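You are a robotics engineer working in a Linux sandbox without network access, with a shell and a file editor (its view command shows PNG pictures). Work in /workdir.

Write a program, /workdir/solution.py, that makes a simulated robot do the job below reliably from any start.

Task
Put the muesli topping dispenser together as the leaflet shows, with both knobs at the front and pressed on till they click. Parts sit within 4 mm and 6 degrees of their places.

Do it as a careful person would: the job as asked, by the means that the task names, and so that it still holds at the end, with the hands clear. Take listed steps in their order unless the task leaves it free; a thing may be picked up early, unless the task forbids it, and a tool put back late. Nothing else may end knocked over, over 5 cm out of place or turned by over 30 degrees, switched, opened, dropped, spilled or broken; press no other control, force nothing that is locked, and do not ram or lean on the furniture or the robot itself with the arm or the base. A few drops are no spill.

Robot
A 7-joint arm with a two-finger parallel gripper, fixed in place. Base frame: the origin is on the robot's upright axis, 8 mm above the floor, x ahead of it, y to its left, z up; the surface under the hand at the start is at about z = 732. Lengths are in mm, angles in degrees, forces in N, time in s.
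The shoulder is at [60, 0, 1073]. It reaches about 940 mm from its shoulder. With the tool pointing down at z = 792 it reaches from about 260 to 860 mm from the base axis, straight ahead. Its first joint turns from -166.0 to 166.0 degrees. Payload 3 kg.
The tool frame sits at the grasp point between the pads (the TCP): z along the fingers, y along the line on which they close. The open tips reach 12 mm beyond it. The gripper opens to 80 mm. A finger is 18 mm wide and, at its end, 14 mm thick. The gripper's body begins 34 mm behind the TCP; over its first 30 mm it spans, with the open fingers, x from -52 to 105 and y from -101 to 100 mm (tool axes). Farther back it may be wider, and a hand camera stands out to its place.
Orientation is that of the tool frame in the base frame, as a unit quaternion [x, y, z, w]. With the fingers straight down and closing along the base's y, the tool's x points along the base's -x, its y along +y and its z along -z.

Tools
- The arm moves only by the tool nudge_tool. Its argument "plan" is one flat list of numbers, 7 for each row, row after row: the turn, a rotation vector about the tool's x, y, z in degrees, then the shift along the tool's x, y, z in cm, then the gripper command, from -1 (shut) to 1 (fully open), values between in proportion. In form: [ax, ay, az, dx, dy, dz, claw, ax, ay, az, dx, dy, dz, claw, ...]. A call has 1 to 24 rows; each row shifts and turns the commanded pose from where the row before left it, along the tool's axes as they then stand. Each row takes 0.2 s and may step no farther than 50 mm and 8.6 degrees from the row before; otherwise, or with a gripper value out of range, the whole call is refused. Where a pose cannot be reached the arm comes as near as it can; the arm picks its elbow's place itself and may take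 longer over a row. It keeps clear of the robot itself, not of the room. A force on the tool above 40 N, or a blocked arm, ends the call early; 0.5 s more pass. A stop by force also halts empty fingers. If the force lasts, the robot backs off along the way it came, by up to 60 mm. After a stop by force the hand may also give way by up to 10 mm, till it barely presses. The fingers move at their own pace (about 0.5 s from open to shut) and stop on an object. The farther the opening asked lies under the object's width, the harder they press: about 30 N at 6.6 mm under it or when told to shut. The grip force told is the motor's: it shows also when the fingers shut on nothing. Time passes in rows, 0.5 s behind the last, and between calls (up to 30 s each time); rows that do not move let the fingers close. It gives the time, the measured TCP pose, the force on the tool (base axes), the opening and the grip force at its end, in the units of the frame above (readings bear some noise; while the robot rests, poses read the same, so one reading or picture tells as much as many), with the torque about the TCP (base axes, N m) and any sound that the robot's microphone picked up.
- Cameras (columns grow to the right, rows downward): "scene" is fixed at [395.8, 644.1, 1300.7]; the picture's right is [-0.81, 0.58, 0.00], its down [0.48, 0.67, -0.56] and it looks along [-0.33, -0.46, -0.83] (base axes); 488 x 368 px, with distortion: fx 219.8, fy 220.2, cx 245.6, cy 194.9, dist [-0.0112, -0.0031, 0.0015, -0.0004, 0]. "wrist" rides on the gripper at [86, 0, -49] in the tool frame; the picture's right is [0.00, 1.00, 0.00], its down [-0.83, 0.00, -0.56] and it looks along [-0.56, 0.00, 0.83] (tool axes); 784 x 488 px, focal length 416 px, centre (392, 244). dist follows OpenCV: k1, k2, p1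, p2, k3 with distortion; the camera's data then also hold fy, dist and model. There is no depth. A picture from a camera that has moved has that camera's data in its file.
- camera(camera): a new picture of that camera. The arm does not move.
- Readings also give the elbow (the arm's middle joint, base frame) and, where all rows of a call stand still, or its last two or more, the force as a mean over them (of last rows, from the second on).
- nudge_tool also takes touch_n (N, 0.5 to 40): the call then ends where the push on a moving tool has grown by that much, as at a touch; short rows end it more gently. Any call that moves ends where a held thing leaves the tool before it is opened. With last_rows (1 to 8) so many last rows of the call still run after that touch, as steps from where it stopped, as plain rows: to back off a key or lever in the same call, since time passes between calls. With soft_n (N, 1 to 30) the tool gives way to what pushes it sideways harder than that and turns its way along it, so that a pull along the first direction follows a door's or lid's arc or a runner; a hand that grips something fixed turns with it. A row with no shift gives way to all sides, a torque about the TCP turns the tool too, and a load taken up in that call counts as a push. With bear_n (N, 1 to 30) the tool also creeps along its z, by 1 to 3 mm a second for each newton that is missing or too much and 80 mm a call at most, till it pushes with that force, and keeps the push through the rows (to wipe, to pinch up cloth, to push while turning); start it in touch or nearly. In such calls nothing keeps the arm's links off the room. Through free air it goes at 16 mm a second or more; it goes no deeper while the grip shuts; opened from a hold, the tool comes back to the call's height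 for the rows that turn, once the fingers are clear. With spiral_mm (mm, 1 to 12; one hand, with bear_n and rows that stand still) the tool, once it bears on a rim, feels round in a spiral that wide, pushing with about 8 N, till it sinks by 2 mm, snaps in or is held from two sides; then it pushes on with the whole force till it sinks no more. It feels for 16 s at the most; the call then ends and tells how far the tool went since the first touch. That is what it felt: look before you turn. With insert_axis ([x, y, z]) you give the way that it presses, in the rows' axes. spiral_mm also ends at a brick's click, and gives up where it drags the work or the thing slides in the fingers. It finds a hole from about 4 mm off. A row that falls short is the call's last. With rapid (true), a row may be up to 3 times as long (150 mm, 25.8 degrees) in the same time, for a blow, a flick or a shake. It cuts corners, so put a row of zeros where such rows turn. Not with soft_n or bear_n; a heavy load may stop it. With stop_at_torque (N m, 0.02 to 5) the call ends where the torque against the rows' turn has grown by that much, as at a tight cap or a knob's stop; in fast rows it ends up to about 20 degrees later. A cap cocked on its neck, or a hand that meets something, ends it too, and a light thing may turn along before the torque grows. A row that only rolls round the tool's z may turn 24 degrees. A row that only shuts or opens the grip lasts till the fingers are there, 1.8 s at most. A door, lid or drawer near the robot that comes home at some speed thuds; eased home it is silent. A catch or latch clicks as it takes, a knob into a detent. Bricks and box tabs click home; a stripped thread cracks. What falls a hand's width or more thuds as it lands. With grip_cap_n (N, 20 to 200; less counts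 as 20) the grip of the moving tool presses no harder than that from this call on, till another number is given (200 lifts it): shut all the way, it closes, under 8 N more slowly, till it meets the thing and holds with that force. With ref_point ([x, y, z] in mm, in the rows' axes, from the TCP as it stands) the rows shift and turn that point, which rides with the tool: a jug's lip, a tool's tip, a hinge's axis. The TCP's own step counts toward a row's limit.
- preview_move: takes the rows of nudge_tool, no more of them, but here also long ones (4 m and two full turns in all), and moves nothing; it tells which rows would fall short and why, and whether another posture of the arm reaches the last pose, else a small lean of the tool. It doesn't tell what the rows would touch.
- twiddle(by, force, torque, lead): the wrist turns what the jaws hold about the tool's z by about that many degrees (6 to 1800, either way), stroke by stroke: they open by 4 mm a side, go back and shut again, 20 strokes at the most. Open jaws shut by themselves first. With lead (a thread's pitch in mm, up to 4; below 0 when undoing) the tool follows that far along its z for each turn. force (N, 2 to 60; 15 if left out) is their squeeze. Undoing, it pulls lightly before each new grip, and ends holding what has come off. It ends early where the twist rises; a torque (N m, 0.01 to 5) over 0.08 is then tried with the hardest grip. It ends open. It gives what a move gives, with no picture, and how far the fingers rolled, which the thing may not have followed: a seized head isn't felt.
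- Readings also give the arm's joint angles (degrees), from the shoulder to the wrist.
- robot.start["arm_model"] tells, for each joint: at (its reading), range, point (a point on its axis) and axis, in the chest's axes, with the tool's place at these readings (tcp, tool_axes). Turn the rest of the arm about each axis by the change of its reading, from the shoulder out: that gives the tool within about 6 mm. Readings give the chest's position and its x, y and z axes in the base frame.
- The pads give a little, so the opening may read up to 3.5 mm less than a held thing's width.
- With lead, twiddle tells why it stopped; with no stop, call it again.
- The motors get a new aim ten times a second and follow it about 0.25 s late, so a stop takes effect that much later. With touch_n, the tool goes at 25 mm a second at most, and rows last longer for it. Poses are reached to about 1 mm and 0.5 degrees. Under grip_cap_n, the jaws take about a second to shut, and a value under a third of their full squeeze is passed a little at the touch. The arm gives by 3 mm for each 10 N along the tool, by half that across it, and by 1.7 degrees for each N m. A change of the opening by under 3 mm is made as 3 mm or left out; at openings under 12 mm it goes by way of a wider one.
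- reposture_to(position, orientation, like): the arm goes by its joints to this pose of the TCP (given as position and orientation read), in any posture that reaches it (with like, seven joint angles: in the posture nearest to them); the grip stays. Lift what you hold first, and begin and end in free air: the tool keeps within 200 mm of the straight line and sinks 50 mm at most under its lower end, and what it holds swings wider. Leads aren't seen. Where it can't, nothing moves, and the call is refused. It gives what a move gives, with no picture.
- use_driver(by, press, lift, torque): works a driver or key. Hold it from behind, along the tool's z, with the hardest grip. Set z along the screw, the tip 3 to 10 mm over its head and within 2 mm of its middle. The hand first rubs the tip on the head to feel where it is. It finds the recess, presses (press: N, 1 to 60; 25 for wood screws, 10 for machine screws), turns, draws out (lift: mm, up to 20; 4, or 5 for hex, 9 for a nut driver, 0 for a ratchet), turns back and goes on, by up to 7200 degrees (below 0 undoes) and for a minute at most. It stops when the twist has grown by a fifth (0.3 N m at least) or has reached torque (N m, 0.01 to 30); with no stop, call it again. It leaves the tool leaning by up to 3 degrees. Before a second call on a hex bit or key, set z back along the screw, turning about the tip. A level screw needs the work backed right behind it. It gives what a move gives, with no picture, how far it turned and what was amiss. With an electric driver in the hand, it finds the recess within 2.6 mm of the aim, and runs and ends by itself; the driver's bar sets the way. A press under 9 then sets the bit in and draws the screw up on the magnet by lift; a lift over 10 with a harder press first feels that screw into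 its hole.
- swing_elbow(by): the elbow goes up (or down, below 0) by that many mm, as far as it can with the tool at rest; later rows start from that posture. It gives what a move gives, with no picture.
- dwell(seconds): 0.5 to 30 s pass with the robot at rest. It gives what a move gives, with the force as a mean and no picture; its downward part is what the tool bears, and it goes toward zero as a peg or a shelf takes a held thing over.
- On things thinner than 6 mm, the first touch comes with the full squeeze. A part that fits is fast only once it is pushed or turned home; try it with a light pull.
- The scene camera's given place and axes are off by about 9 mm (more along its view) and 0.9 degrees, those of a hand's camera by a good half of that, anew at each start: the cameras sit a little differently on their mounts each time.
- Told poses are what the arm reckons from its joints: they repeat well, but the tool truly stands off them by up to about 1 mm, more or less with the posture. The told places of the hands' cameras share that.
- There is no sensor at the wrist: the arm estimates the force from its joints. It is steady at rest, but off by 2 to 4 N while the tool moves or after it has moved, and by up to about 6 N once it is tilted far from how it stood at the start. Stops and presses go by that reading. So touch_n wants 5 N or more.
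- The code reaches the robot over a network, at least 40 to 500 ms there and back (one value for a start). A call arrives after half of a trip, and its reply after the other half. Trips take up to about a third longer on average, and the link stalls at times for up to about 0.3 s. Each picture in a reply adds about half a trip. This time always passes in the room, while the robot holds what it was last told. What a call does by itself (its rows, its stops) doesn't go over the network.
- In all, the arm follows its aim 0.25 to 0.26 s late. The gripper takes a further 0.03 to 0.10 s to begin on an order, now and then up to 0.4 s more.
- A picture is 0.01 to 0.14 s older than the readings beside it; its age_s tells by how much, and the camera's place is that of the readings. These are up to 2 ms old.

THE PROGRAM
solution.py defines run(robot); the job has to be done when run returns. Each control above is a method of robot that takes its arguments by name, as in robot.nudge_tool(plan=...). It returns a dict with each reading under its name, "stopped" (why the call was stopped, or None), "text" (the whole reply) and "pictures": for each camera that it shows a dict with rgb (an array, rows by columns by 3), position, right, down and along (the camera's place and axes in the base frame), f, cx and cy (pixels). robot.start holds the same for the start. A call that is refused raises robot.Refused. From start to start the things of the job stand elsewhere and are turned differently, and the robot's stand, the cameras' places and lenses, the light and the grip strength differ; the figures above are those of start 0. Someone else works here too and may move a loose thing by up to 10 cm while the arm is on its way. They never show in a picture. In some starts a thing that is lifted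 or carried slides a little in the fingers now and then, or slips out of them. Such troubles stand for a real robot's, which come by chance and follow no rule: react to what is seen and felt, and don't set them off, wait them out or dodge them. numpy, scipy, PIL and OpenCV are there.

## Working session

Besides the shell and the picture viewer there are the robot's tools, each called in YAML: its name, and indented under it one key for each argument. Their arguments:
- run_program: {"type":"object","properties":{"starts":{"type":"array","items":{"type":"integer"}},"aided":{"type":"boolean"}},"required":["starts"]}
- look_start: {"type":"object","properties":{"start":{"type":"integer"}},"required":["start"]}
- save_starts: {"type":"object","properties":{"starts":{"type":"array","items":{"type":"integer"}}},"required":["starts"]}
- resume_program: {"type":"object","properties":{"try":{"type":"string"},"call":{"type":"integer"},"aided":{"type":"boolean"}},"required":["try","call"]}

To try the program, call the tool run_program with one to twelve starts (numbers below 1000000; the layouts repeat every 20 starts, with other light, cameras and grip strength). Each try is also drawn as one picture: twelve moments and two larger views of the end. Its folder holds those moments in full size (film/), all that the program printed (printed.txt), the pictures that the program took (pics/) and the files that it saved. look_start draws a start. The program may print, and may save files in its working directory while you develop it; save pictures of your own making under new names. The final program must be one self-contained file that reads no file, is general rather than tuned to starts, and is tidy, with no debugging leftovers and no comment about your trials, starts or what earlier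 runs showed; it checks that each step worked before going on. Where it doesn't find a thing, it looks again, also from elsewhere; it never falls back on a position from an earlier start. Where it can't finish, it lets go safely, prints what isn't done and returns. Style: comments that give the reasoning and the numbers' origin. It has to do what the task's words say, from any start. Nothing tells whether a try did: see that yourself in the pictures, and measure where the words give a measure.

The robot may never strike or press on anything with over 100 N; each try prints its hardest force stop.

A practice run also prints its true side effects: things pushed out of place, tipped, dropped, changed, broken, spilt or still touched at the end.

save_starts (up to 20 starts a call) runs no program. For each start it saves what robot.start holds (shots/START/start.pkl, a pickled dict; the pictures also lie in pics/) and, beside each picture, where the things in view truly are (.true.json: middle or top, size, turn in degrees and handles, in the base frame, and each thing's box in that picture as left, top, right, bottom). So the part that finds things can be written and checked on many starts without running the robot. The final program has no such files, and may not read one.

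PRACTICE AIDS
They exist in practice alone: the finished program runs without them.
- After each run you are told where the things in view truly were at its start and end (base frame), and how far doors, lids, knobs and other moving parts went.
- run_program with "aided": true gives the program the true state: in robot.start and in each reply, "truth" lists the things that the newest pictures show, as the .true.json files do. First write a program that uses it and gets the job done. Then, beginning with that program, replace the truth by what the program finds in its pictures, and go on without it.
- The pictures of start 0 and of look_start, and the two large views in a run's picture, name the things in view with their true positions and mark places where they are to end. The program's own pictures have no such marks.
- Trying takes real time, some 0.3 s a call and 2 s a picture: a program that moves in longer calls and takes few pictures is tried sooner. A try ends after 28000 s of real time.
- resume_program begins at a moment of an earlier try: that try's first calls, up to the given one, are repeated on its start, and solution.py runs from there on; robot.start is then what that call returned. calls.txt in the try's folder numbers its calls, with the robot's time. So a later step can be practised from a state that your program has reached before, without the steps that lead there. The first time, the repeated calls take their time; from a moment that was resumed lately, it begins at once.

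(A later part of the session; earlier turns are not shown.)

```bash
cd /workdir && cat src/10_geometry.py src/20_shape.py
```

```text
import copy
import itertools
from functools import cached_property

import cv2
import numpy as np
from scipy.ndimage import maximum_filter
from scipy.spatial.transform import Rotation

# ---------------------------------------------------------------- geometry

EX, EY, UP = np.eye(3)


def unit(v):
    v = np.asarray(v, float)
    return v / np.maximum(np.linalg.norm(v, axis=-1, keepdims=True), 1e-9)


def turn(rotvec):
    """Rotation matrix of a rotation vector in degrees."""
    return Rotation.from_rotvec(rotvec, degrees=True).as_matrix()


def rotvec_of(R):
    return Rotation.from_matrix(R).as_rotvec(degrees=True)


def heading(v):
    return float(np.degrees(np.arctan2(v[1], v[0])))


def wrap(angle, period=360.0):
    return (angle + period / 2) % period - period / 2


def angle_between(a, b):
    return float(np.degrees(np.arccos(np.clip(unit(a) @ unit(b), -1, 1))))


class Pose:
    """A rigid transform. `a @ b` chains two, calling one maps points."""

    def __init__(self, p=(0, 0, 0), R=None):
        self.p = np.array(p, float)
        self.R = np.eye(3) if R is None else np.array(R, float)

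    def __matmul__(self, other):
        return Pose(self.p + self.R @ other.p, self.R @ other.R)

    def __call__(self, points):
        return np.asarray(points, float) @ self.R.T + self.p

    def inv(self):
        return Pose(-self.p @ self.R, self.R.T)

    def moved(self, shift):
        return Pose(self.p + shift, self.R)

    def rolled(self, angle):
        """Turned about its own z."""
        return Pose(self.p, self.R @ turn(angle * UP))

    def gap(self, other):
        return float(np.linalg.norm(self.p - other.p))

    def angle_to(self, other):
        return float(np.degrees(np.arccos(np.clip((np.sum(self.R * other.R) - 1) / 2, -1, 1))))


class Boxes:
    """Oriented boxes, one a row: centre, half sizes, axes."""

    def __init__(self, rows=()):
        self.rows = np.reshape(rows, (-1, 15)).astype(float)
        self.centres, self.halves = self.rows[:, :3], self.rows[:, 3:6]
        self.axes = self.rows[:, 6:].reshape(-1, 3, 3)

    def __add__(self, other):
        return Boxes(np.vstack([self.rows, other.rows]))

    def placed(self, pose, scale=1.0, grow=0.0):
        axes = (pose.R @ self.axes).reshape(-1, 9)
        return Boxes(np.hstack([pose(self.centres * scale), self.halves * scale + grow, axes]))

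    def hide(self, points, eye):
        """Which points lie behind a box. Boxes count 0.4 mm smaller, so as not to hide their own edges."""
        start = (eye - self.centres)[:, None] @ self.axes
        ray = (points - eye) @ self.axes + 1e-9
        half = self.halves[:, None] - 0.4
        a, b = (-half - start) / ray, (half - start) / ray
        enter, leave = np.minimum(a, b).max(2), np.maximum(a, b).min(2)
        return np.any((enter < leave) & (enter < 1) & (leave > 0), axis=0)

    def span(self, direction):
        """Least and greatest extent along a direction."""
        radii = (np.abs(direction @ self.axes) * self.halves).sum(1)
        return (self.centres @ direction - radii).min(), (self.centres @ direction + radii).max()

    def clearance(self, other):
        """The smallest gap to the other boxes, by the separating axis test; below 0 they overlap."""
        i, j = np.indices((len(self.rows), len(other.rows))).reshape(2, -1)
        A, B = self.axes[i].transpose(0, 2, 1), other.axes[j].transpose(0, 2, 1)
        tests = np.concatenate([A, B, unit(np.cross(A[:, :, None], B[:, None]).reshape(-1, 9, 3) + 1e-6)], 1)
        gaps = (np.abs(tests @ (self.centres[i] - other.centres[j])[..., None])
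                - np.abs(tests @ self.axes[i]) @ self.halves[i, :, None]
                - np.abs(tests @ other.axes[j]) @ other.halves[j, :, None])
        return float(gaps.max(1).min(initial=1e3))


def box(x0, x1, y0, y1, z0, z1, yaw=0.0):
    low, high, R = np.array([x0, y0, z0]), np.array([x1, y1, z1]), turn(yaw * UP)
    return Boxes([*R @ (low + high) / 2, *np.abs(high - low) / 2, *R.ravel()])


def post(half, z0, z1):
    return box(-half, half, -half, half, z0, z1)


# ---------------------------------------------------------------- the parts
#
# Sizes are those of the kit at scale 1, measured by fitting these edges to hand camera pictures.
# The kit as a whole is a few percent larger or smaller; that scale is measured on the stand.
# A shape's origin is the middle of its foot, and z points up when it stands on the tray.

SHELF_TOP = 78
BAY_X, BAY_Y = 52, 5  # middles of the shelf's two holes; the stand's front is its -y
HALF = 28  # half the width of chute, hopper and lid
SPOUT, COLLAR, PLUG = 22, 9, 8  # how deep chute, hopper and lid sink into what bears them
AXLE_HEIGHT = 44  # of a wheel's axis over its chute's foot: slots end at 40, the shaft's radius is 4
PADDLES = (10, 54)  # along the wheel, from the end of its short stub
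KNOB_BORE = 14  # how far a knob that has clicked is on its shaft
REST_HOLE_X, REST_HOLE_FLOOR = 52, 6  # the two holes in the wheels' wooden rest


class Shape:
    """The edges that a camera can see on a thing, boxes that block the view, and a hull to stay out of.

    An edge sample is a row: point, direction, radius. A radius other than 0 marks the outline
    of a cylinder, which lies that far beside the axis whatever the viewpoint.
    """

    def __init__(self, height, period, hull, spacing):
        self.height = height
        self.period = period  # it looks the same again after this turn about z
        self.hull = hull
        self.spacing = spacing
        self.edges = np.zeros((0, 7))
        self.solid = Boxes()

    def line(self, a, b, radius=0.0):
        a, b = np.array(a, float), np.array(b, float)
        n = max(1, round(np.linalg.norm(b - a) / self.spacing))
        rows = [[*(a + (b - a) * (i + 0.5) / n), *unit(b - a), radius] for i in range(n)]
        self.edges = np.vstack([self.edges, rows])

    def rect(self, x0, x1, y0, y1, z, corner=0.0):
        for y in (y0, y1):
            self.line((x0 + corner, y, z), (x1 - corner, y, z))
        for x in (x0, x1):
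            self.line((x, y0 + corner, z), (x, y1 - corner, z))

    def square(self, half, z, corner=0.0):
        self.rect(-half, half, -half, half, z, corner)

    def circle(self, radius, z, x=0.0):
        angles = np.linspace(0, 2 * np.pi, max(8, round(2 * np.pi * radius / self.spacing)), endpoint=False)
        rows = [[x + radius * c, radius * s, z, -s, c, 0, 0] for c, s in zip(np.cos(angles), np.sin(angles))]
        self.edges = np.vstack([self.edges, rows])

    def cylinder(self, radius, z0, z1):
        for side in (-1, 1):
            self.line((0, 0, z0), (0, 0, z1), side * radius)
        for yaw in (0, 45, 90, 135):  # four slabs make up the inscribed octagon
            self.solid += box(-0.92 * radius, 0.92 * radius, -0.38 * radius, 0.38 * radius, z0, z1, yaw)


def stand_shape():
    plate, wall = box(-99, 99, -68.7, 68.7, 0, 11.7), box(-90, 90, 42, 56, 0, 77.5)
    shape = Shape(SHELF_TOP, 360, plate + wall + box(-90, 90, -27, 56, 70, SHELF_TOP), spacing=7)
    under, top, hole = 70.3, 77.5, 21.55  # the shelf's edges are bevelled
    shape.rect(-99, 99, -68.7, 68.7, 11.7)
    shape.solid += plate + wall + box(hole - BAY_X, BAY_X - hole, -26.8, 56, under, top)
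    shape.solid += box(-90, 90, -26.8, BAY_Y - hole, under, top) + box(-90, 90, BAY_Y + hole, 56, under, top)
    for z in (under, top):
        shape.rect(-90, 90, -26.8, 56, z)
    for side in (-1, 1):
        x = side * BAY_X
        shape.rect(x - 33.7, x + 33.7, -65.5, -46.1, 13.1)  # the label, which marks the front
        shape.solid += box(x + side * hole, side * 90, -26.8, 56, under, top)
        for z in (under, top):
            shape.rect(x - hole, x + hole, BAY_Y - hole, BAY_Y + hole, z)
    return shape


def chute_shape():
    shape = Shape(72, 180, post(HALF, SPOUT, 72) + post(21, 0, SPOUT), spacing=5)
    inner, slot, mouth, floor = 24.4, 4.75, 10, 25.4
    shape.square(HALF, SPOUT)
    shape.square(17.3, floor, corner=2)
    for half in (12.7, 16.1):  # the spout tapers to this mouth
        shape.square(half, 0, corner=2)
    shape.solid += post(HALF, SPOUT, floor) + post(19, 8, SPOUT) + post(16, 0, 8)
    for a in (-1, 1):
        shape.solid += box(a * inner, a * HALF, -HALF, HALF, SPOUT, 72)
        shape.solid += box(-HALF, HALF, a * inner, a * HALF, SPOUT, 40)
        for face in (inner, HALF):
            shape.line((a * face, -face, 72), (a * face, face, 72))
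            shape.line((-slot, a * face, 40), (slot, a * face, 40))
    for a, b in itertools.product((-1, 1), repeat=2):  # the four halves of the slotted walls
        shape.line((b * HALF, a * HALF, SPOUT), (b * HALF, a * HALF, 72))
        shape.solid += box(b * slot, b * HALF, a * inner, a * HALF, SPOUT, 67)
        shape.solid += box(b * mouth, b * HALF, a * inner, a * HALF, SPOUT, 72)
        for face in (inner, HALF):
            shape.line((b * slot, a * face, 40), (b * slot, a * face, 67))
            shape.line((b * slot, a * face, 67), (b * mouth, a * face, 72))
            shape.line((b * mouth, a * face, 72), (b * face, a * face, 72))
    return shape


def wheel_shape():
    low, high = PADDLES
    shape = Shape(80, 60, post(17.5, low, high) + post(4, 0, 80), spacing=4)
    shape.cylinder(4, high, 79)
    shape.cylinder(4, 1, low)
    shape.circle(2.8, 80)
    shape.solid += post(5.5, low, high)
    for yaw in range(0, 360, 60):
        R = turn(yaw * UP)
        shape.solid += box(0, 17.2, -1.35, 1.35, low, high, yaw)
        for face in (-1.35, 1.35):
            shape.line(R @ (17.2, face, low), R @ (17.2, face, high))
            for z in PADDLES:
                shape.line(R @ (8, face, z), R @ (17.2, face, z))
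    return shape


def knob_shape():
    shape = Shape(22, 30, post(15.5, 0, 22), spacing=2.5)
    shape.cylinder(15.2, 0, 20)
    shape.circle(15, 0)
    shape.circle(15, 20)
    shape.circle(13.2, 22)  # the face is chamfered
    shape.circle(4.7, 0)  # the bore
    return shape


def hopper_shape():
    shape = Shape(114, 90, post(HALF, COLLAR, 114) + post(24, 0, COLLAR), spacing=5)
    inner = 24.9
    for half, z in ((HALF, 114), (inner, 114), (HALF, 14.8), (HALF, COLLAR), (22.2, 0), (19.8, 0)):
        shape.square(half, z, corner=4)
    for a, b, side in itertools.product((-1, 1), repeat=3):  # outlines of the rounded corners
        shape.line((a * inner, b * inner, COLLAR), (a * inner, b * inner, 114), side * (HALF - inner))
    shape.solid += post(22.2, 0, COLLAR)
    for yaw in (0, 90):
        shape.solid += box(-inner, inner, -HALF, HALF, COLLAR, 114, yaw)
    return shape


def lid_shape():
    shape = Shape(30, 90, post(HALF, PLUG, 11) + post(24.5, 0, PLUG) + post(9, 11, 30), spacing=4)
    shape.square(27.9, 10.3, corner=2)
    shape.square(22.5, 0, corner=3)
    shape.solid += post(27.9, PLUG, 10.3) + post(22.5, 0, PLUG)
    shape.cylinder(9.1, 11, 27.7)
    shape.circle(9.1, 27.7)
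    shape.circle(7.1, 30)
    return shape


def rest_shape():
    """The wooden block that the wheels stand in."""
    shape = Shape(16, 180, box(-85, 85, -26, 26, 0, 16), spacing=7)
    shape.solid = shape.hull
    shape.rect(-85, 85, -26, 26, 16)
    for side in (-1, 1):
        shape.circle(5, 16, side * REST_HOLE_X)
    return shape


def pads_shape():
    """The faces that the fully open fingers turn to the camera, in the tool frame."""
    shape = Shape(0, 360, Boxes(), spacing=1)
    for side in (-1, 1):
        for y in (49.45, 54.3):  # the black pad's back and the finger's back
            shape.line((9, side * y, -5), (9, side * y, 8))
        shape.line((9, side * 41, 9.6), (9, side * 52, 9.6))
        shape.line((9, side * 41.5, -5.5), (9, side * 48, -5.5))
    return shape


SHAPES = {"stand": stand_shape(), "chute": chute_shape(), "wheel": wheel_shape(), "knob": knob_shape(),
          "hopper": hopper_shape(), "lid": lid_shape(), "rest": rest_shape(), "pads": pads_shape()}


class Thing:
    def __init__(self, kind, pose, scale):
        self.kind, self.shape, self.pose, self.scale = kind, SHAPES[kind], pose, scale

    def at(self, pose):
        return Thing(self.kind, pose, self.scale)

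    def point(self, x, y, z):
        return self.pose(np.array([x, y, z]) * self.scale)

    @property
    def middle(self):
        return self.point(0, 0, self.shape.height / 2)

    @property
    def hull(self):
        return self.shape.hull.placed(self.pose, self.scale)

    @property
    def solid(self):
        return self.shape.solid.placed(self.pose, self.scale)

    def outline(self, eye, which=slice(None)):
        """Where its edge samples lie as seen from `eye`, and their directions."""
        edges = self.shape.edges[which]
        points, directions = self.pose(edges[:, :3] * self.scale), edges[:, 3:6] @ self.pose.R.T
        if edges[:, 6].any():
            points = points + edges[:, 6:] * self.scale * unit(np.cross(directions, points - eye))
        return points, directions


def fingers(width):
    """The fingers in the tool frame: 18 x 14 mm at the tip, thickening to 21 x 27 mm at the root."""
    boxes = Boxes()
    for z0, z1, thick, wide in ((-8, 12, 15, 18), (-20, -8, 22, 21), (-36, -20, 27, 21)):
        for side in (-1, 1):
            boxes += box(-wide / 2, wide / 2, side * width / 2, side * (width / 2 + thick), z0, z1)
    return boxes


# The gripper's slim body, the camera and the block opposite it, and the wrist, measured in side views.
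HAND = box(-27, 27, -103, 103, -130, -34) + box(-57, 117, -23, 23, -110, -44) + box(-58, 58, -104, 104, -200, -108)
```

```bash
cd /workdir && cat src/30_vision.py src/40_scene.py
```

```text
# ---------------------------------------------------------------- pictures

# The hand camera's told place on the tool; its axes are the picture's right, down and along.
TOLD_MOUNT = Pose((86.4, 0.2, -48.4), turn(-34.25 * EY) @ turn(90 * UP))
# Pictures bear out 0.6 to 0.9 of the edges of a thing that is there, and up to 0.4 by chance.
FOUND, STILL_THERE, CHANCE, GONE = 0.55, 0.45, 0.4, 0.3
HEADINGS = 12  # level edges are sorted by their heading into this many classes


class View:
    """One picture of the hand camera, with its colour gradients."""

    def __init__(self, picture, tool, mount, blockers):
        self.tool, self.mount, self.camera = tool, mount, tool @ mount
        self.blockers = blockers.placed(tool, grow=2.0)  # the fingers and what they hold
        self.f = picture["f"]
        self.centre = np.array([picture["cx"], picture["cy"]]) - 0.5
        # In logarithms an edge is as strong in shadow as in light; the 40 keeps the grain of
        # the darkest areas from counting as edges.
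        self.colour = cv2.GaussianBlur(np.log(np.asarray(picture["rgb"], np.float32) + 40), (0, 0), 0.6)
        self.size = np.array(self.colour.shape[1::-1])
        self.gx = cv2.Sobel(self.colour, -1, 1, 0, scale=1 / 8)
        self.gy = cv2.Sobel(self.colour, -1, 0, 1, scale=1 / 8)
        # Most of a picture is plain surface, so the median gradient measures the grain.
        self.grain = max(0.003, float(np.median(np.linalg.norm(self.gx[::3, ::3], axis=2))))

    def project(self, points, camera=None):
        camera = camera or self.camera
        q = (points - camera.p) @ camera.R
        return q[..., :2] / np.maximum(q[..., 2:], 1.0) * self.f + self.centre

    def inside(self, uv, margin=3):
        return np.all((uv > margin) & (uv < self.size - 1 - margin), axis=-1)

    def strength(self, gradient):
        """0 for grain, 1 for a sure edge, however strong."""
        return gradient ** 2 / (gradient ** 2 + (3 * self.grain) ** 2)

    def visible(self, thing, others):
        """Which of a thing's edge samples this picture can show."""
        eye = self.camera.p
        points, directions = thing.outline(eye)
        end_on = np.abs((unit(points - eye) * directions).sum(1)) > 0.97
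        hidden = (thing.solid + others + self.blockers).hide(points, eye)
        return self.inside(self.project(points)) & ~end_on & ~hidden

    def edges_near(self, thing, which, reach, camera=None):
        """Looks across each edge sample, `reach` px to both sides.

        Returns the samples' pixels and normals, and the offsets and strengths of the edges met.
        """
        camera = camera or self.camera
        points, directions = thing.outline(camera.p, which)
        uv = self.project(points, camera)
        tangent = unit(self.project(points + directions, camera) - uv)
        normal = tangent[:, ::-1] * (1, -1)
        steps = np.arange(-reach - 1, reach + 2)
        line = uv[:, None] + steps[:, None] * normal[:, None]
        gx = gy = 0
        for side in (-1.5, 0, 1.5):  # averaging along the edge lifts faint ones out of the grain
            at = (line + side * tangent[:, None]).astype(np.float32)
            gx = gx + cv2.remap(self.gx, at, None, cv2.INTER_LINEAR) / 3
            gy = gy + cv2.remap(self.gy, at, None, cv2.INTER_LINEAR) / 3
        nx, ny = normal[:, :1, None], normal[:, 1:, None]
        across = np.linalg.norm(gx * nx + gy * ny, axis=2)
        along = np.linalg.norm(gx * ny - gy * nx, axis=2)[:, 1:-1]
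        left, mid, right = across[:, :-2], across[:, 1:-1], across[:, 2:]
        peak = (mid > left) & (mid >= right) & (along < 0.35 * mid)
        offset = steps[1:-1] + 0.5 * (right - left) / np.maximum(2 * mid - left - right, 1e-9) * peak
        return uv, normal, offset, peak * self.strength(mid)

    @cached_property
    def green(self):
        """For each pixel, 0 to 1. The wheels' green is 30 % and more over their red and blue."""
        red, green, blue = self.colour.transpose(2, 0, 1)
        return np.clip((green - np.maximum(red, blue)) / 0.12, 0, 1)

    @cached_property
    def features(self):
        """For each pixel, 0 to 255: is there an edge of each heading nearby, taken as level; is it green."""
        xx, xy, yy = (cv2.GaussianBlur(np.einsum("ijk,ijk->ij", a, b), (0, 0), 0.9)
                      for a, b in ((self.gx, self.gx), (self.gx, self.gy), (self.gy, self.gy)))
        strength = self.strength(np.sqrt(np.hypot(xx - yy, 2 * xy)))
        angle = np.arctan2(2 * xy, xx - yy) / 2
        nx, ny = np.cos(angle), np.sin(angle)
        v, u = np.indices(angle.shape)
        nz = -(nx * (u - self.centre[0]) + ny * (v - self.centre[1])) / self.f
        plane = np.dstack([nx, ny, nz]) @ self.camera.R.T  # normal of the plane through eye and edge
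        runs = np.round(np.degrees(np.arctan2(plane[..., 0], -plane[..., 1]))).astype(int) % 180
        misfit = wrap(np.arange(180)[:, None] - np.arange(HEADINGS) * 180 / HEADINGS, 180)
        shares = (255 * np.exp(-(misfit / 15) ** 4)).astype(np.float32)
        edges = cv2.dilate((shares[runs] * strength[..., None]).astype(np.uint8), np.ones((3, 3)))
        return cv2.blur(np.dstack([edges, (255 * self.green).astype(np.uint8)]), (3, 3))


def support(thing, views, others=Boxes()):
    """The share of a thing's visible edges that the pictures bear out, and how many samples that rests on."""
    found = [np.zeros(0)]
    for view in views:
        which = view.visible(thing, others)
        if which.any():
            offset, strength = view.edges_near(thing, which, 4)[2:]
            # 0.8 px for the picture and 0.3 mm for the model.
            tolerance = 0.8 + 0.3 * view.f / np.linalg.norm(thing.middle - view.camera.p)
            found.append((strength * np.exp(-0.5 * (offset / tolerance) ** 2)).max(1))
    found = np.concatenate(found)
    return float(found.sum() / (len(found) + 2)), len(found)


def evidence(thing, views, others):
    """The length of edge borne out beyond chance. Of two look-alikes this favours the one that explains more."""
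    share, count = support(thing, views, others)
    return (share - CHANCE) * count * thing.shape.spacing


def greenness(wheel, views, others):
    """How green the pictures are where the wheel's paddles should be, 0 to 1; NaN if those are hidden."""
    grid = itertools.product((-8, 0, 8), (-8, 0, 8), np.linspace(PADDLES[0] + 5, PADDLES[1] - 5, 6))
    points, green = wheel.pose(np.array(list(grid)) * wheel.scale), []
    for view in views:
        uv = view.project(points)
        hidden = (others.placed(Pose(), grow=1.5) + view.blockers).hide(points, view.camera.p)
        u, v = np.rint(uv[view.inside(uv) & ~hidden]).astype(int).T
        green.extend(view.green[v, u])
    return np.mean(green) if len(green) >= 8 else np.nan


def fit(thing, views, others, shift=(0, 0, 0), tilt=(0, 0, 0), size=0.0, mount=(0, 0), frame=None):
    """Moves a thing's edges onto those in the pictures.

    shift (mm), tilt (degrees) along and about the axes of `frame`, size (a share) and mount (mm,
    degrees of the camera on the tool) tell how unsure each is; 0 holds it fixed.
    Returns the fitted thing and the correction of the camera's mount, in the tool frame.
    """
    frame = frame or Pose(thing.middle)
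    spread = np.array([*shift, *tilt, size, *np.repeat(mount, 3)], float)
    basis = np.diag(spread)[spread > 0]
    local = frame.inv() @ thing.pose

    def state(x):
        d = x @ basis
        pose = frame @ Pose(d[:3], turn(d[3:6])) @ local
        return Thing(thing.kind, pose, thing.scale * (1 + d[6])), Pose(d[7:10], turn(d[10:]))

    def measure(x, reach):
        """The edges near the samples, and by how many px each unknown moves the samples across them."""
        (now, *varied), errors = zip(*[state(x + dx) for dx in 0.01 * np.eye(len(x) + 1, len(x), -1)])
        rows = [(np.zeros((1, len(x))), *np.zeros((2, 1, 2 * reach + 1)))]
        for view in views:
            which = view.visible(now, others)
            if which.any():
                camera, *cameras = [view.tool @ error @ view.mount for error in errors]
                uv, normal, offset, strength = view.edges_near(now, which, reach, camera)
                moved = np.array([view.project(t.outline(c.p, which)[0], c) for t, c in zip(varied, cameras)])
                rows.append((((moved - uv) * normal).sum(2).T / 0.01, offset, strength))
        return [np.vstack(column) for column in zip(*rows)]

    # Parallel edges make many false minima, so two rounds of random search come first.
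    x, rng = np.zeros(len(basis)), np.random.default_rng(0)
    doubt = np.linalg.norm(measure(x, 1)[0], axis=1).mean()  # in px
    for width in (1.0, 0.35):
        reach, blur = int(np.clip(3 * width * doubt, 6, 70)), max(1.2, 0.2 * width * doubt)
        J, _, strength = measure(x, reach)
        J, strength = J[::1 + len(J) // 250], strength[::1 + len(J) // 250]
        steps = np.arange(2 * reach + 1)
        near = (strength[:, None] * np.exp(-0.5 * ((steps[:, None] - steps) / blur) ** 2)).max(2)
        near[:, [0, -1]] = 0
        trials = rng.normal(0, width, (2500, len(x))) * np.linspace(0, 2, 2500)[:, None] ** 0.5
        index = np.clip(np.rint(trials @ J.T).astype(int) + reach, 0, 2 * reach)
        scores = near[np.arange(len(J)), index].mean(1) - 0.004 * ((x + trials) ** 2).sum(1)
        x = x + trials[scores.argmax()]
    for tolerances in ((3.0, 2.2, 1.6), (1.6, 1.2, 1.0, 1.0)):
        J, offset, strength = measure(x, 6)
        dx, rows = np.zeros(len(x)), np.arange(len(J))
        for tolerance in tolerances:
            weights = strength * np.exp(-0.5 * ((offset - (J @ dx)[:, None]) / tolerance) ** 2)
            best = weights.argmax(1)
            weighted = J.T * weights[rows, best] / tolerance ** 2
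            dx = np.linalg.solve(weighted @ J + np.eye(len(x)), weighted @ offset[rows, best] - x)
        x = x + dx
    return state(x)


def tumble(thing, views, others):
    """The best fit among the attitudes near a guess: end for end, on its next side, or leaning on something."""
    body = Pose(thing.shape.hull.centres[0] * thing.scale)
    leans = np.random.default_rng(0).normal(0, 9, (10, 3))
    best = (evidence(thing, views, others), thing)
    for rotvec in (*leans[:5], 180 * EX, 180 * EY, 90 * UP, *leans[5:], 180 * EX, 0 * UP):
        guess = thing.at(best[1].pose @ body @ Pose(R=turn(rotvec)) @ body.inv())
        for width in (3, 1.5):
            guess = fit(guess, views, others, [width] * 3, [1.5 * width] * 3)[0]
        best = max(best, (evidence(guess, views, others), guess), key=lambda pair: pair[0])
    return best[1]


class Plan:
    """The pictures' features laid onto level planes over a square of the table."""

    def __init__(self, views, centre, reach, cell=2.0):
        self.views, self.cell = views, cell
        self.corner = np.asarray(centre[:2]) - reach
        self.n = int(2 * reach / cell)
        self.planes = {}

    def plane(self, z):
        """Only what truly lies at height z falls on the same cell in all pictures."""
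        z = 3 * round(z / 3)
        if z not in self.planes:
            xy = self.corner + self.cell * np.indices((self.n, self.n)).transpose(1, 2, 0)
            total, count = 0, 0
            for view in self.views:
                uv = view.project(np.dstack([xy, np.full(xy.shape[:2], z)]))
                total = total + cv2.remap(view.features, uv.astype(np.float32), None, cv2.INTER_NEAREST).astype(np.uint16)
                count = count + view.inside(uv, 0)
            count = np.maximum(count, min(2, len(self.views))).astype(np.uint16)
            self.planes[z] = (total // count[..., None]).astype(np.uint8).transpose(2, 0, 1).copy()
        return self.planes[z]

    def candidates(self, model, levels, count):
        """The likeliest places for `model`, which rests on z = 0, shifted, turned and set on one of the levels."""
        eye = 1e4 * UP
        points, directions = model.outline(eye)
        level = np.flatnonzero((np.abs(directions[:, 2]) < 0.2) & ~model.solid.hide(points + 0.8 * UP, eye))
        level = level[np.linspace(0, len(level) - 1, min(len(level), 70)).astype(int)]
        points, directions = points[level], directions[level]
        radius = np.linalg.norm(points[:, :2], axis=1).max()
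        pad, n = int(radius / self.cell) + 2, self.n
        period = model.shape.period if abs(model.pose.R[2, 2]) > 0.99 else 360
        # Turning by one step moves the outermost edge by two cells.
        yaws = np.linspace(0, period, int(np.ceil(np.radians(period) * radius / 2 / self.cell)), endpoint=False)
        cases = list(itertools.product(levels, yaws))
        best, best_case = np.zeros((2, n - 2 * pad, n - 2 * pad), np.uint16)

        def under(point, feature):
            i, j = np.rint(point[:2] / self.cell).astype(int)
            return self.plane(point[2])[feature, pad + i:n - pad + i, pad + j:n - pad + j]

        for case, (z, yaw) in enumerate(cases):
            pose, score = Pose(z * UP).rolled(yaw), np.zeros_like(best)
            runs = np.degrees(np.arctan2(directions[:, 1], directions[:, 0])) + yaw
            for point, feature in zip(pose(points), np.rint(runs * HEADINGS / 180).astype(int) % HEADINGS):
                score += under(point, feature)
            if model.kind == "wheel":  # its level edges are short, but it is green
                score = score // 255 * under(pose(model.point(0, 0, np.mean(PADDLES))), HEADINGS)
            best_case[score > best] = case
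            np.maximum(best, score, out=best)
        peaks = np.argwhere((best == maximum_filter(best, 1 + int(radius / self.cell))) & (best > 64 * len(points)))
        found = []
        for i, j in sorted(peaks.tolist(), key=lambda peak: -int(best[tuple(peak)]))[:count]:
            z, yaw = cases[best_case[i, j]]
            place = (*self.corner + self.cell * np.array([i + pad, j + pad]), z)
            found.append(model.at(Pose(place).rolled(yaw) @ model.pose))
        return found


# ---------------------------------------------------------------- what stands where

LEFT, RIGHT = -1, 1
# The leaflet's steps 2 to 6. Within a step the bay farther from that part's tray comes first,
# so that nothing is carried over a part just fitted.
STEPS = [("chute", RIGHT), ("chute", LEFT), ("wheel", LEFT), ("wheel", RIGHT), ("knob", LEFT), ("knob", RIGHT),
         ("hopper", RIGHT), ("hopper", LEFT), ("lid", LEFT), ("lid", RIGHT)]
KIT = {"chute": 2, "wheel": 2, "knob": 2, "hopper": 2, "lid": 2, "rest": 1}
# For each part: what bears it, and where on that its foot belongs.
SEATS = {"chute": ("stand", (BAY_X, BAY_Y, SHELF_TOP - SPOUT)),
         "wheel": ("chute", (0, np.mean(PADDLES), AXLE_HEIGHT)),
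         "knob": ("wheel", (0, 0, SHAPES["wheel"].height - KNOB_BORE)),
         "hopper": ("chute", (0, 0, SHAPES["chute"].height - COLLAR)),
         "lid": ("hopper", (0, 0, SHAPES["hopper"].height - PLUG))}
# How a part may come to lie after a fall, as turns from upright.
FALLEN = {"chute": (90 * EX, 90 * EY, 180 * EX), "wheel": (90 * EX,), "knob": (90 * EX, 180 * EX),
          "hopper": (90 * EX, 180 * EX), "lid": (138 * EX, 180 * EX), "rest": ()}


class Setback(Exception):
    """A step did not work out; the job looks again and plans anew."""


def misfit(part, seat):
    """How far a part is from a seat, in mm at its middle and in degrees."""
    distance = float(np.linalg.norm(part.middle - part.at(seat).middle))
    if part.kind in ("wheel", "knob"):  # these turn freely on their axis
        return distance, angle_between(part.pose.R[:, 2], seat.R[:, 2])
    return distance, min(part.pose.angle_to(seat.rolled(a)) for a in range(0, 360, part.shape.period))


class Scene:
    """The stand, the parts in their seats, the loose ones, and the one in the hand."""

    def __init__(self, stand):
        self.stand = stand
        self.anchor = stand.pose  # each new measurement starts from here, so that errors don't add up
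        self.seated = {}  # by step
        self.loose = []
        self.held = None  # its pose is in the tool frame
        self.clicked = set()  # bays whose knob has been heard to click
        self.suspected = set()  # steps whose part one picture has failed to show
        self.doubts = []  # places where a thing has gone missing
        self.backdrop = []  # the first views, with all parts masked out
        self.trays = []  # their middles
        self.bare = []  # places on the table or a tray where there is room for a part

    @property
    def table(self):
        return self.stand.pose.p[2]

    def things(self):
        return [self.stand, *self.seated.values(), *self.loose]

    def solids(self, but=None):
        return sum((t.solid for t in self.things() if t is not but), Boxes())

    def hulls(self, but=None):
        return sum((t.hull for t in self.things() if t is not but), Boxes())

    def ground(self, height):
        """The table, with a layer of that height for the trays: their floors are 4 mm high, their rims 12."""
        return post(2000, self.table - 50, self.table + height)

    def leaflet(self):
        """Room to stay out of behind the stand, where the leaflet is pitched like a tent, 260 mm high."""
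        return box(-320, 320, 0, 200, 0, 280).placed(self.anchor @ Pose(190 * EY, turn(-19 * EX)))

    def missing(self, kind):
        return KIT[kind] - sum(t.kind == kind for t in [*self.things(), self.held] if t)

    def bearer(self, step):
        kind = SEATS[step[0]][0]
        return self.stand if kind == "stand" else self.seated.get((kind, step[1]))

    def seat(self, step):
        """Where a step's part belongs: on its bearer as that really sits, and square to the stand."""
        kind, bay = step
        x, y, z = SEATS[kind][1]
        R = self.stand.pose.R
        return Pose(self.bearer(step).point(bay * x, y, z), R @ turn(90 * EX) if kind in ("wheel", "knob") else R)

    def forget(self, thing):
        self.loose = [t for t in self.loose if t is not thing]
        self.seated = {step: t for step, t in self.seated.items() if t is not thing}

    def lose(self, thing):
        self.forget(thing)
        self.doubts.append(thing.middle)

    def follow(self, thing, views, older=()):
        """Updates a thing's pose. Returns its support in the views, or NaN if it is hidden.

        Older views only add depth. A single view can be matched in several ways, so a move of
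        more than a millimetre or so counts only where it fits clearly better.
        """
        others, frame = self.solids(but=thing), Pose(thing.middle, thing.pose.R)
        if support(thing, views, others)[1] < 0.15 * len(thing.shape.edges):
            return np.nan
        rise, roll = {"wheel": (0.5, 15), "knob": (1.5, 0), "stand": (0.3, 0.3)}.get(thing.kind, (0.3, 1))
        best = fit(thing, [*older, *views], others, (0.7, 0.7, rise), (0, 0, roll), frame=frame)[0]
        share = support(best, views, others)[0]
        if share < 0.7:
            rise, lean = (0.3, 0) if thing is self.stand else (3, 1.5)
            moved = fit(thing, [*older, *views], others, (3, 3, rise), (lean, lean, 2 * roll), frame=frame)[0]
            if support(moved, views, others)[0] > share + 0.12:
                best, share = moved, support(moved, views, others)[0]
        if share >= STILL_THERE:
            thing.pose = best.pose
        return share

    def move_stand(self, pose):
        """Puts the stand there, with all its parts in their seats."""
        self.stand.pose = pose
        for step in STEPS:
            if step in self.seated and self.bearer(step):
                self.seated[step].pose = self.seat(step)

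    def check_seats(self, views, older=(), final=False):
        """Measures the stand and every part on it. False if the stand itself is gone.

        A single picture can only raise a doubt; views from several sides have the final say.
        """
        self.move_stand(self.anchor)
        stand_share = self.follow(self.stand, views, older)
        self.move_stand(self.stand.pose)
        if self.stand.pose.gap(self.anchor) > 2.5 or self.stand.pose.angle_to(self.anchor) > 1.5:
            self.anchor = self.stand.pose
        steps = [step for step in STEPS if step in self.seated]
        shares = {self.seated[step]: self.in_seat(self.seated[step], step, views, older) for step in steps}
        shares[self.stand] = stand_share
        for step in reversed(steps):  # a part that sits right vouches for its half hidden bearer
            if step[0] != "wheel" and shares[self.seated[step]] >= FOUND:
                shares[self.bearer(step)] = 1
        if shares[self.stand] < STILL_THERE:
            return False
        for step in steps:
            part = self.seated[step]
            if final and (shares[part] < STILL_THERE or not self.bearer(step)):
                self.lose(part)
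            elif shares[part] < GONE and step not in self.suspected:
                self.suspected.add(step)
                self.doubts.append(part.middle)
        return True

    def in_seat(self, part, step, views, older=()):
        """Measures a part at its seat. Returns its support, 0 if it sits askew, or NaN if it is hidden."""
        part.pose = self.seat(step)
        if part.kind == "wheel":  # the slots fix its place better than the few edges that show
            return greenness(part, views, self.solids(but=part))
        share = self.follow(part, views, older)
        if self.sits(part, step):
            return share
        part.pose = self.seat(step)
        return 0

    def sits(self, part, step):
        """Stricter than the task's 4 mm and 6 degrees. A knob shares its wheel's 2.5 mm of end play."""
        distance, angle = misfit(part, self.seat(step))
        return distance < (3.6 if part.kind in ("wheel", "knob") else 2.8) and angle < 4

    def check_loose(self, view):
        """Notes loose things that are in plain view and no longer where they were."""
        for thing in list(self.loose):
            near = np.linalg.norm(thing.middle - view.camera.p) < 450
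            share, count = support(thing, [view], self.solids(but=thing))
            if near and share < GONE and count > 0.3 * len(thing.shape.edges) and self.follow(thing, [view]) < GONE:
                self.lose(thing)

    def search(self, views, centre, fallen):
        """Looks for all missing parts within 230 mm of `centre`, upright or, if asked, also fallen."""
        plan = Plan(views, centre, 280)
        self.search_seats(views)
        guesses = [guess for kind in KIT if self.missing(kind) for guess in self.guesses(kind, plan, fallen)]
        while guesses:  # best first, since each find hides part of the others and takes up room
            others = self.solids()
            best = guesses.pop(int(np.argmax([evidence(guess, views, others) for guess in guesses])))
            if self.missing(best.kind) and self.credible(best, views):
                self.add(best)
                self.search_seats(views)

    def guesses(self, kind, plan, fallen):
        views, others, scale = plan.views, self.solids(), self.stand.scale
        # Table or tray; the stand's plate or a hole in the rest; the rest's top; a seat; the shelf.
        levels = self.table + np.array([2, 11, 20, (SHELF_TOP - SPOUT) * scale, SHELF_TOP * scale])
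        guesses = []
        for attitude in (0 * UP, *(FALLEN[kind] if fallen else ())):
            model = Thing(kind, Pose(R=turn(attitude)), scale)
            model.pose.p -= (*model.middle[:2], model.solid.span(UP)[0] if attitude.any() else 0)
            tilt = (3, 3, 4) if attitude.any() else (0, 0, {"wheel": 20, "knob": 0}.get(kind, 4))
            guesses += [fit(c, views, others, (2, 2, 5), tilt)[0] for c in plan.candidates(model, levels, 5)]
        guesses.sort(key=lambda guess: -evidence(guess, views, others))
        return guesses[:8] + [tumble(guess, views, others) for guess in guesses[:3] if fallen]

    def credible(self, guess, views):
        """Well borne out, not by edges that were there all along, and not inside something else."""
        (share, count), (old_share, old_count) = support(guess, views, self.solids()), support(guess, self.backdrop)
        enough = 0.5 * len(guess.shape.edges)
        if share < FOUND or count < enough or old_count > enough and old_share > 0.75 * share:
            return False
        room = sum((t.solid for t in self.things() if {t.kind, guess.kind} != {"wheel", "rest"}), self.ground(-2))
        return guess.solid.clearance(room) > -2

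    def vacancies(self):
        """Empty seats that a missing part may be in. A knob counts as fitted only if it has clicked."""
        for kind, bay in STEPS:
            if (kind, bay) not in self.seated and self.bearer((kind, bay)) and self.missing(kind):
                if kind != "knob" or bay in self.clicked:
                    yield kind, bay

    def add(self, part):
        for step in self.vacancies():
            if step[0] == part.kind and self.sits(part, step):
                self.seated[step] = part.at(self.seat(step))
                return
        self.loose.append(part)

    def search_seats(self, views):
        """Finds missing parts that are in a seat after all."""
        for step in self.vacancies():
            part = Thing(step[0], self.seat(step), self.stand.scale)
            if self.in_seat(part, step, views) >= STILL_THERE:
                self.seated[step] = part

    def note_bare_places(self, views, centre):
        """Places that have no edge within 32 mm, such as a tray's rim, apart from the edges of known things.

        Only places near parts count, which rules out the floor beyond the table.
        """
        cell, n = 4, 130
        places = np.array([(*centre[:2] + cell * (np.array(ij) - n / 2), self.table) for ij in np.ndindex(n, n)])
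        known, edges, shown, inside = self.hulls().placed(Pose(), grow=6), 0, 0, 0
        for view in views:
            uv = view.project(places)
            u, v = np.clip(np.rint(uv), 0, view.size - 1).astype(int).T
            open_to_view = view.inside(uv) & ~(known + view.blockers).hide(places, view.camera.p)
            edges = edges + open_to_view * (view.features[v, u, :HEADINGS].max(1) / 255)
            shown, inside = shown + open_to_view, inside + view.inside(uv)
        taken = cv2.medianBlur(np.uint8((edges > 0.6 * shown) | (inside < 2)).reshape(n, n), 3)
        room = cv2.distanceTransform(1 - taken, cv2.DIST_L2, 5) * cell
        for place in places.reshape(n, n, 3)[::3, ::3][room[::3, ::3] > 32]:
            if any(np.linalg.norm((t.middle - place)[:2]) < 130 for t in self.loose):
                self.bare.append(place)
```

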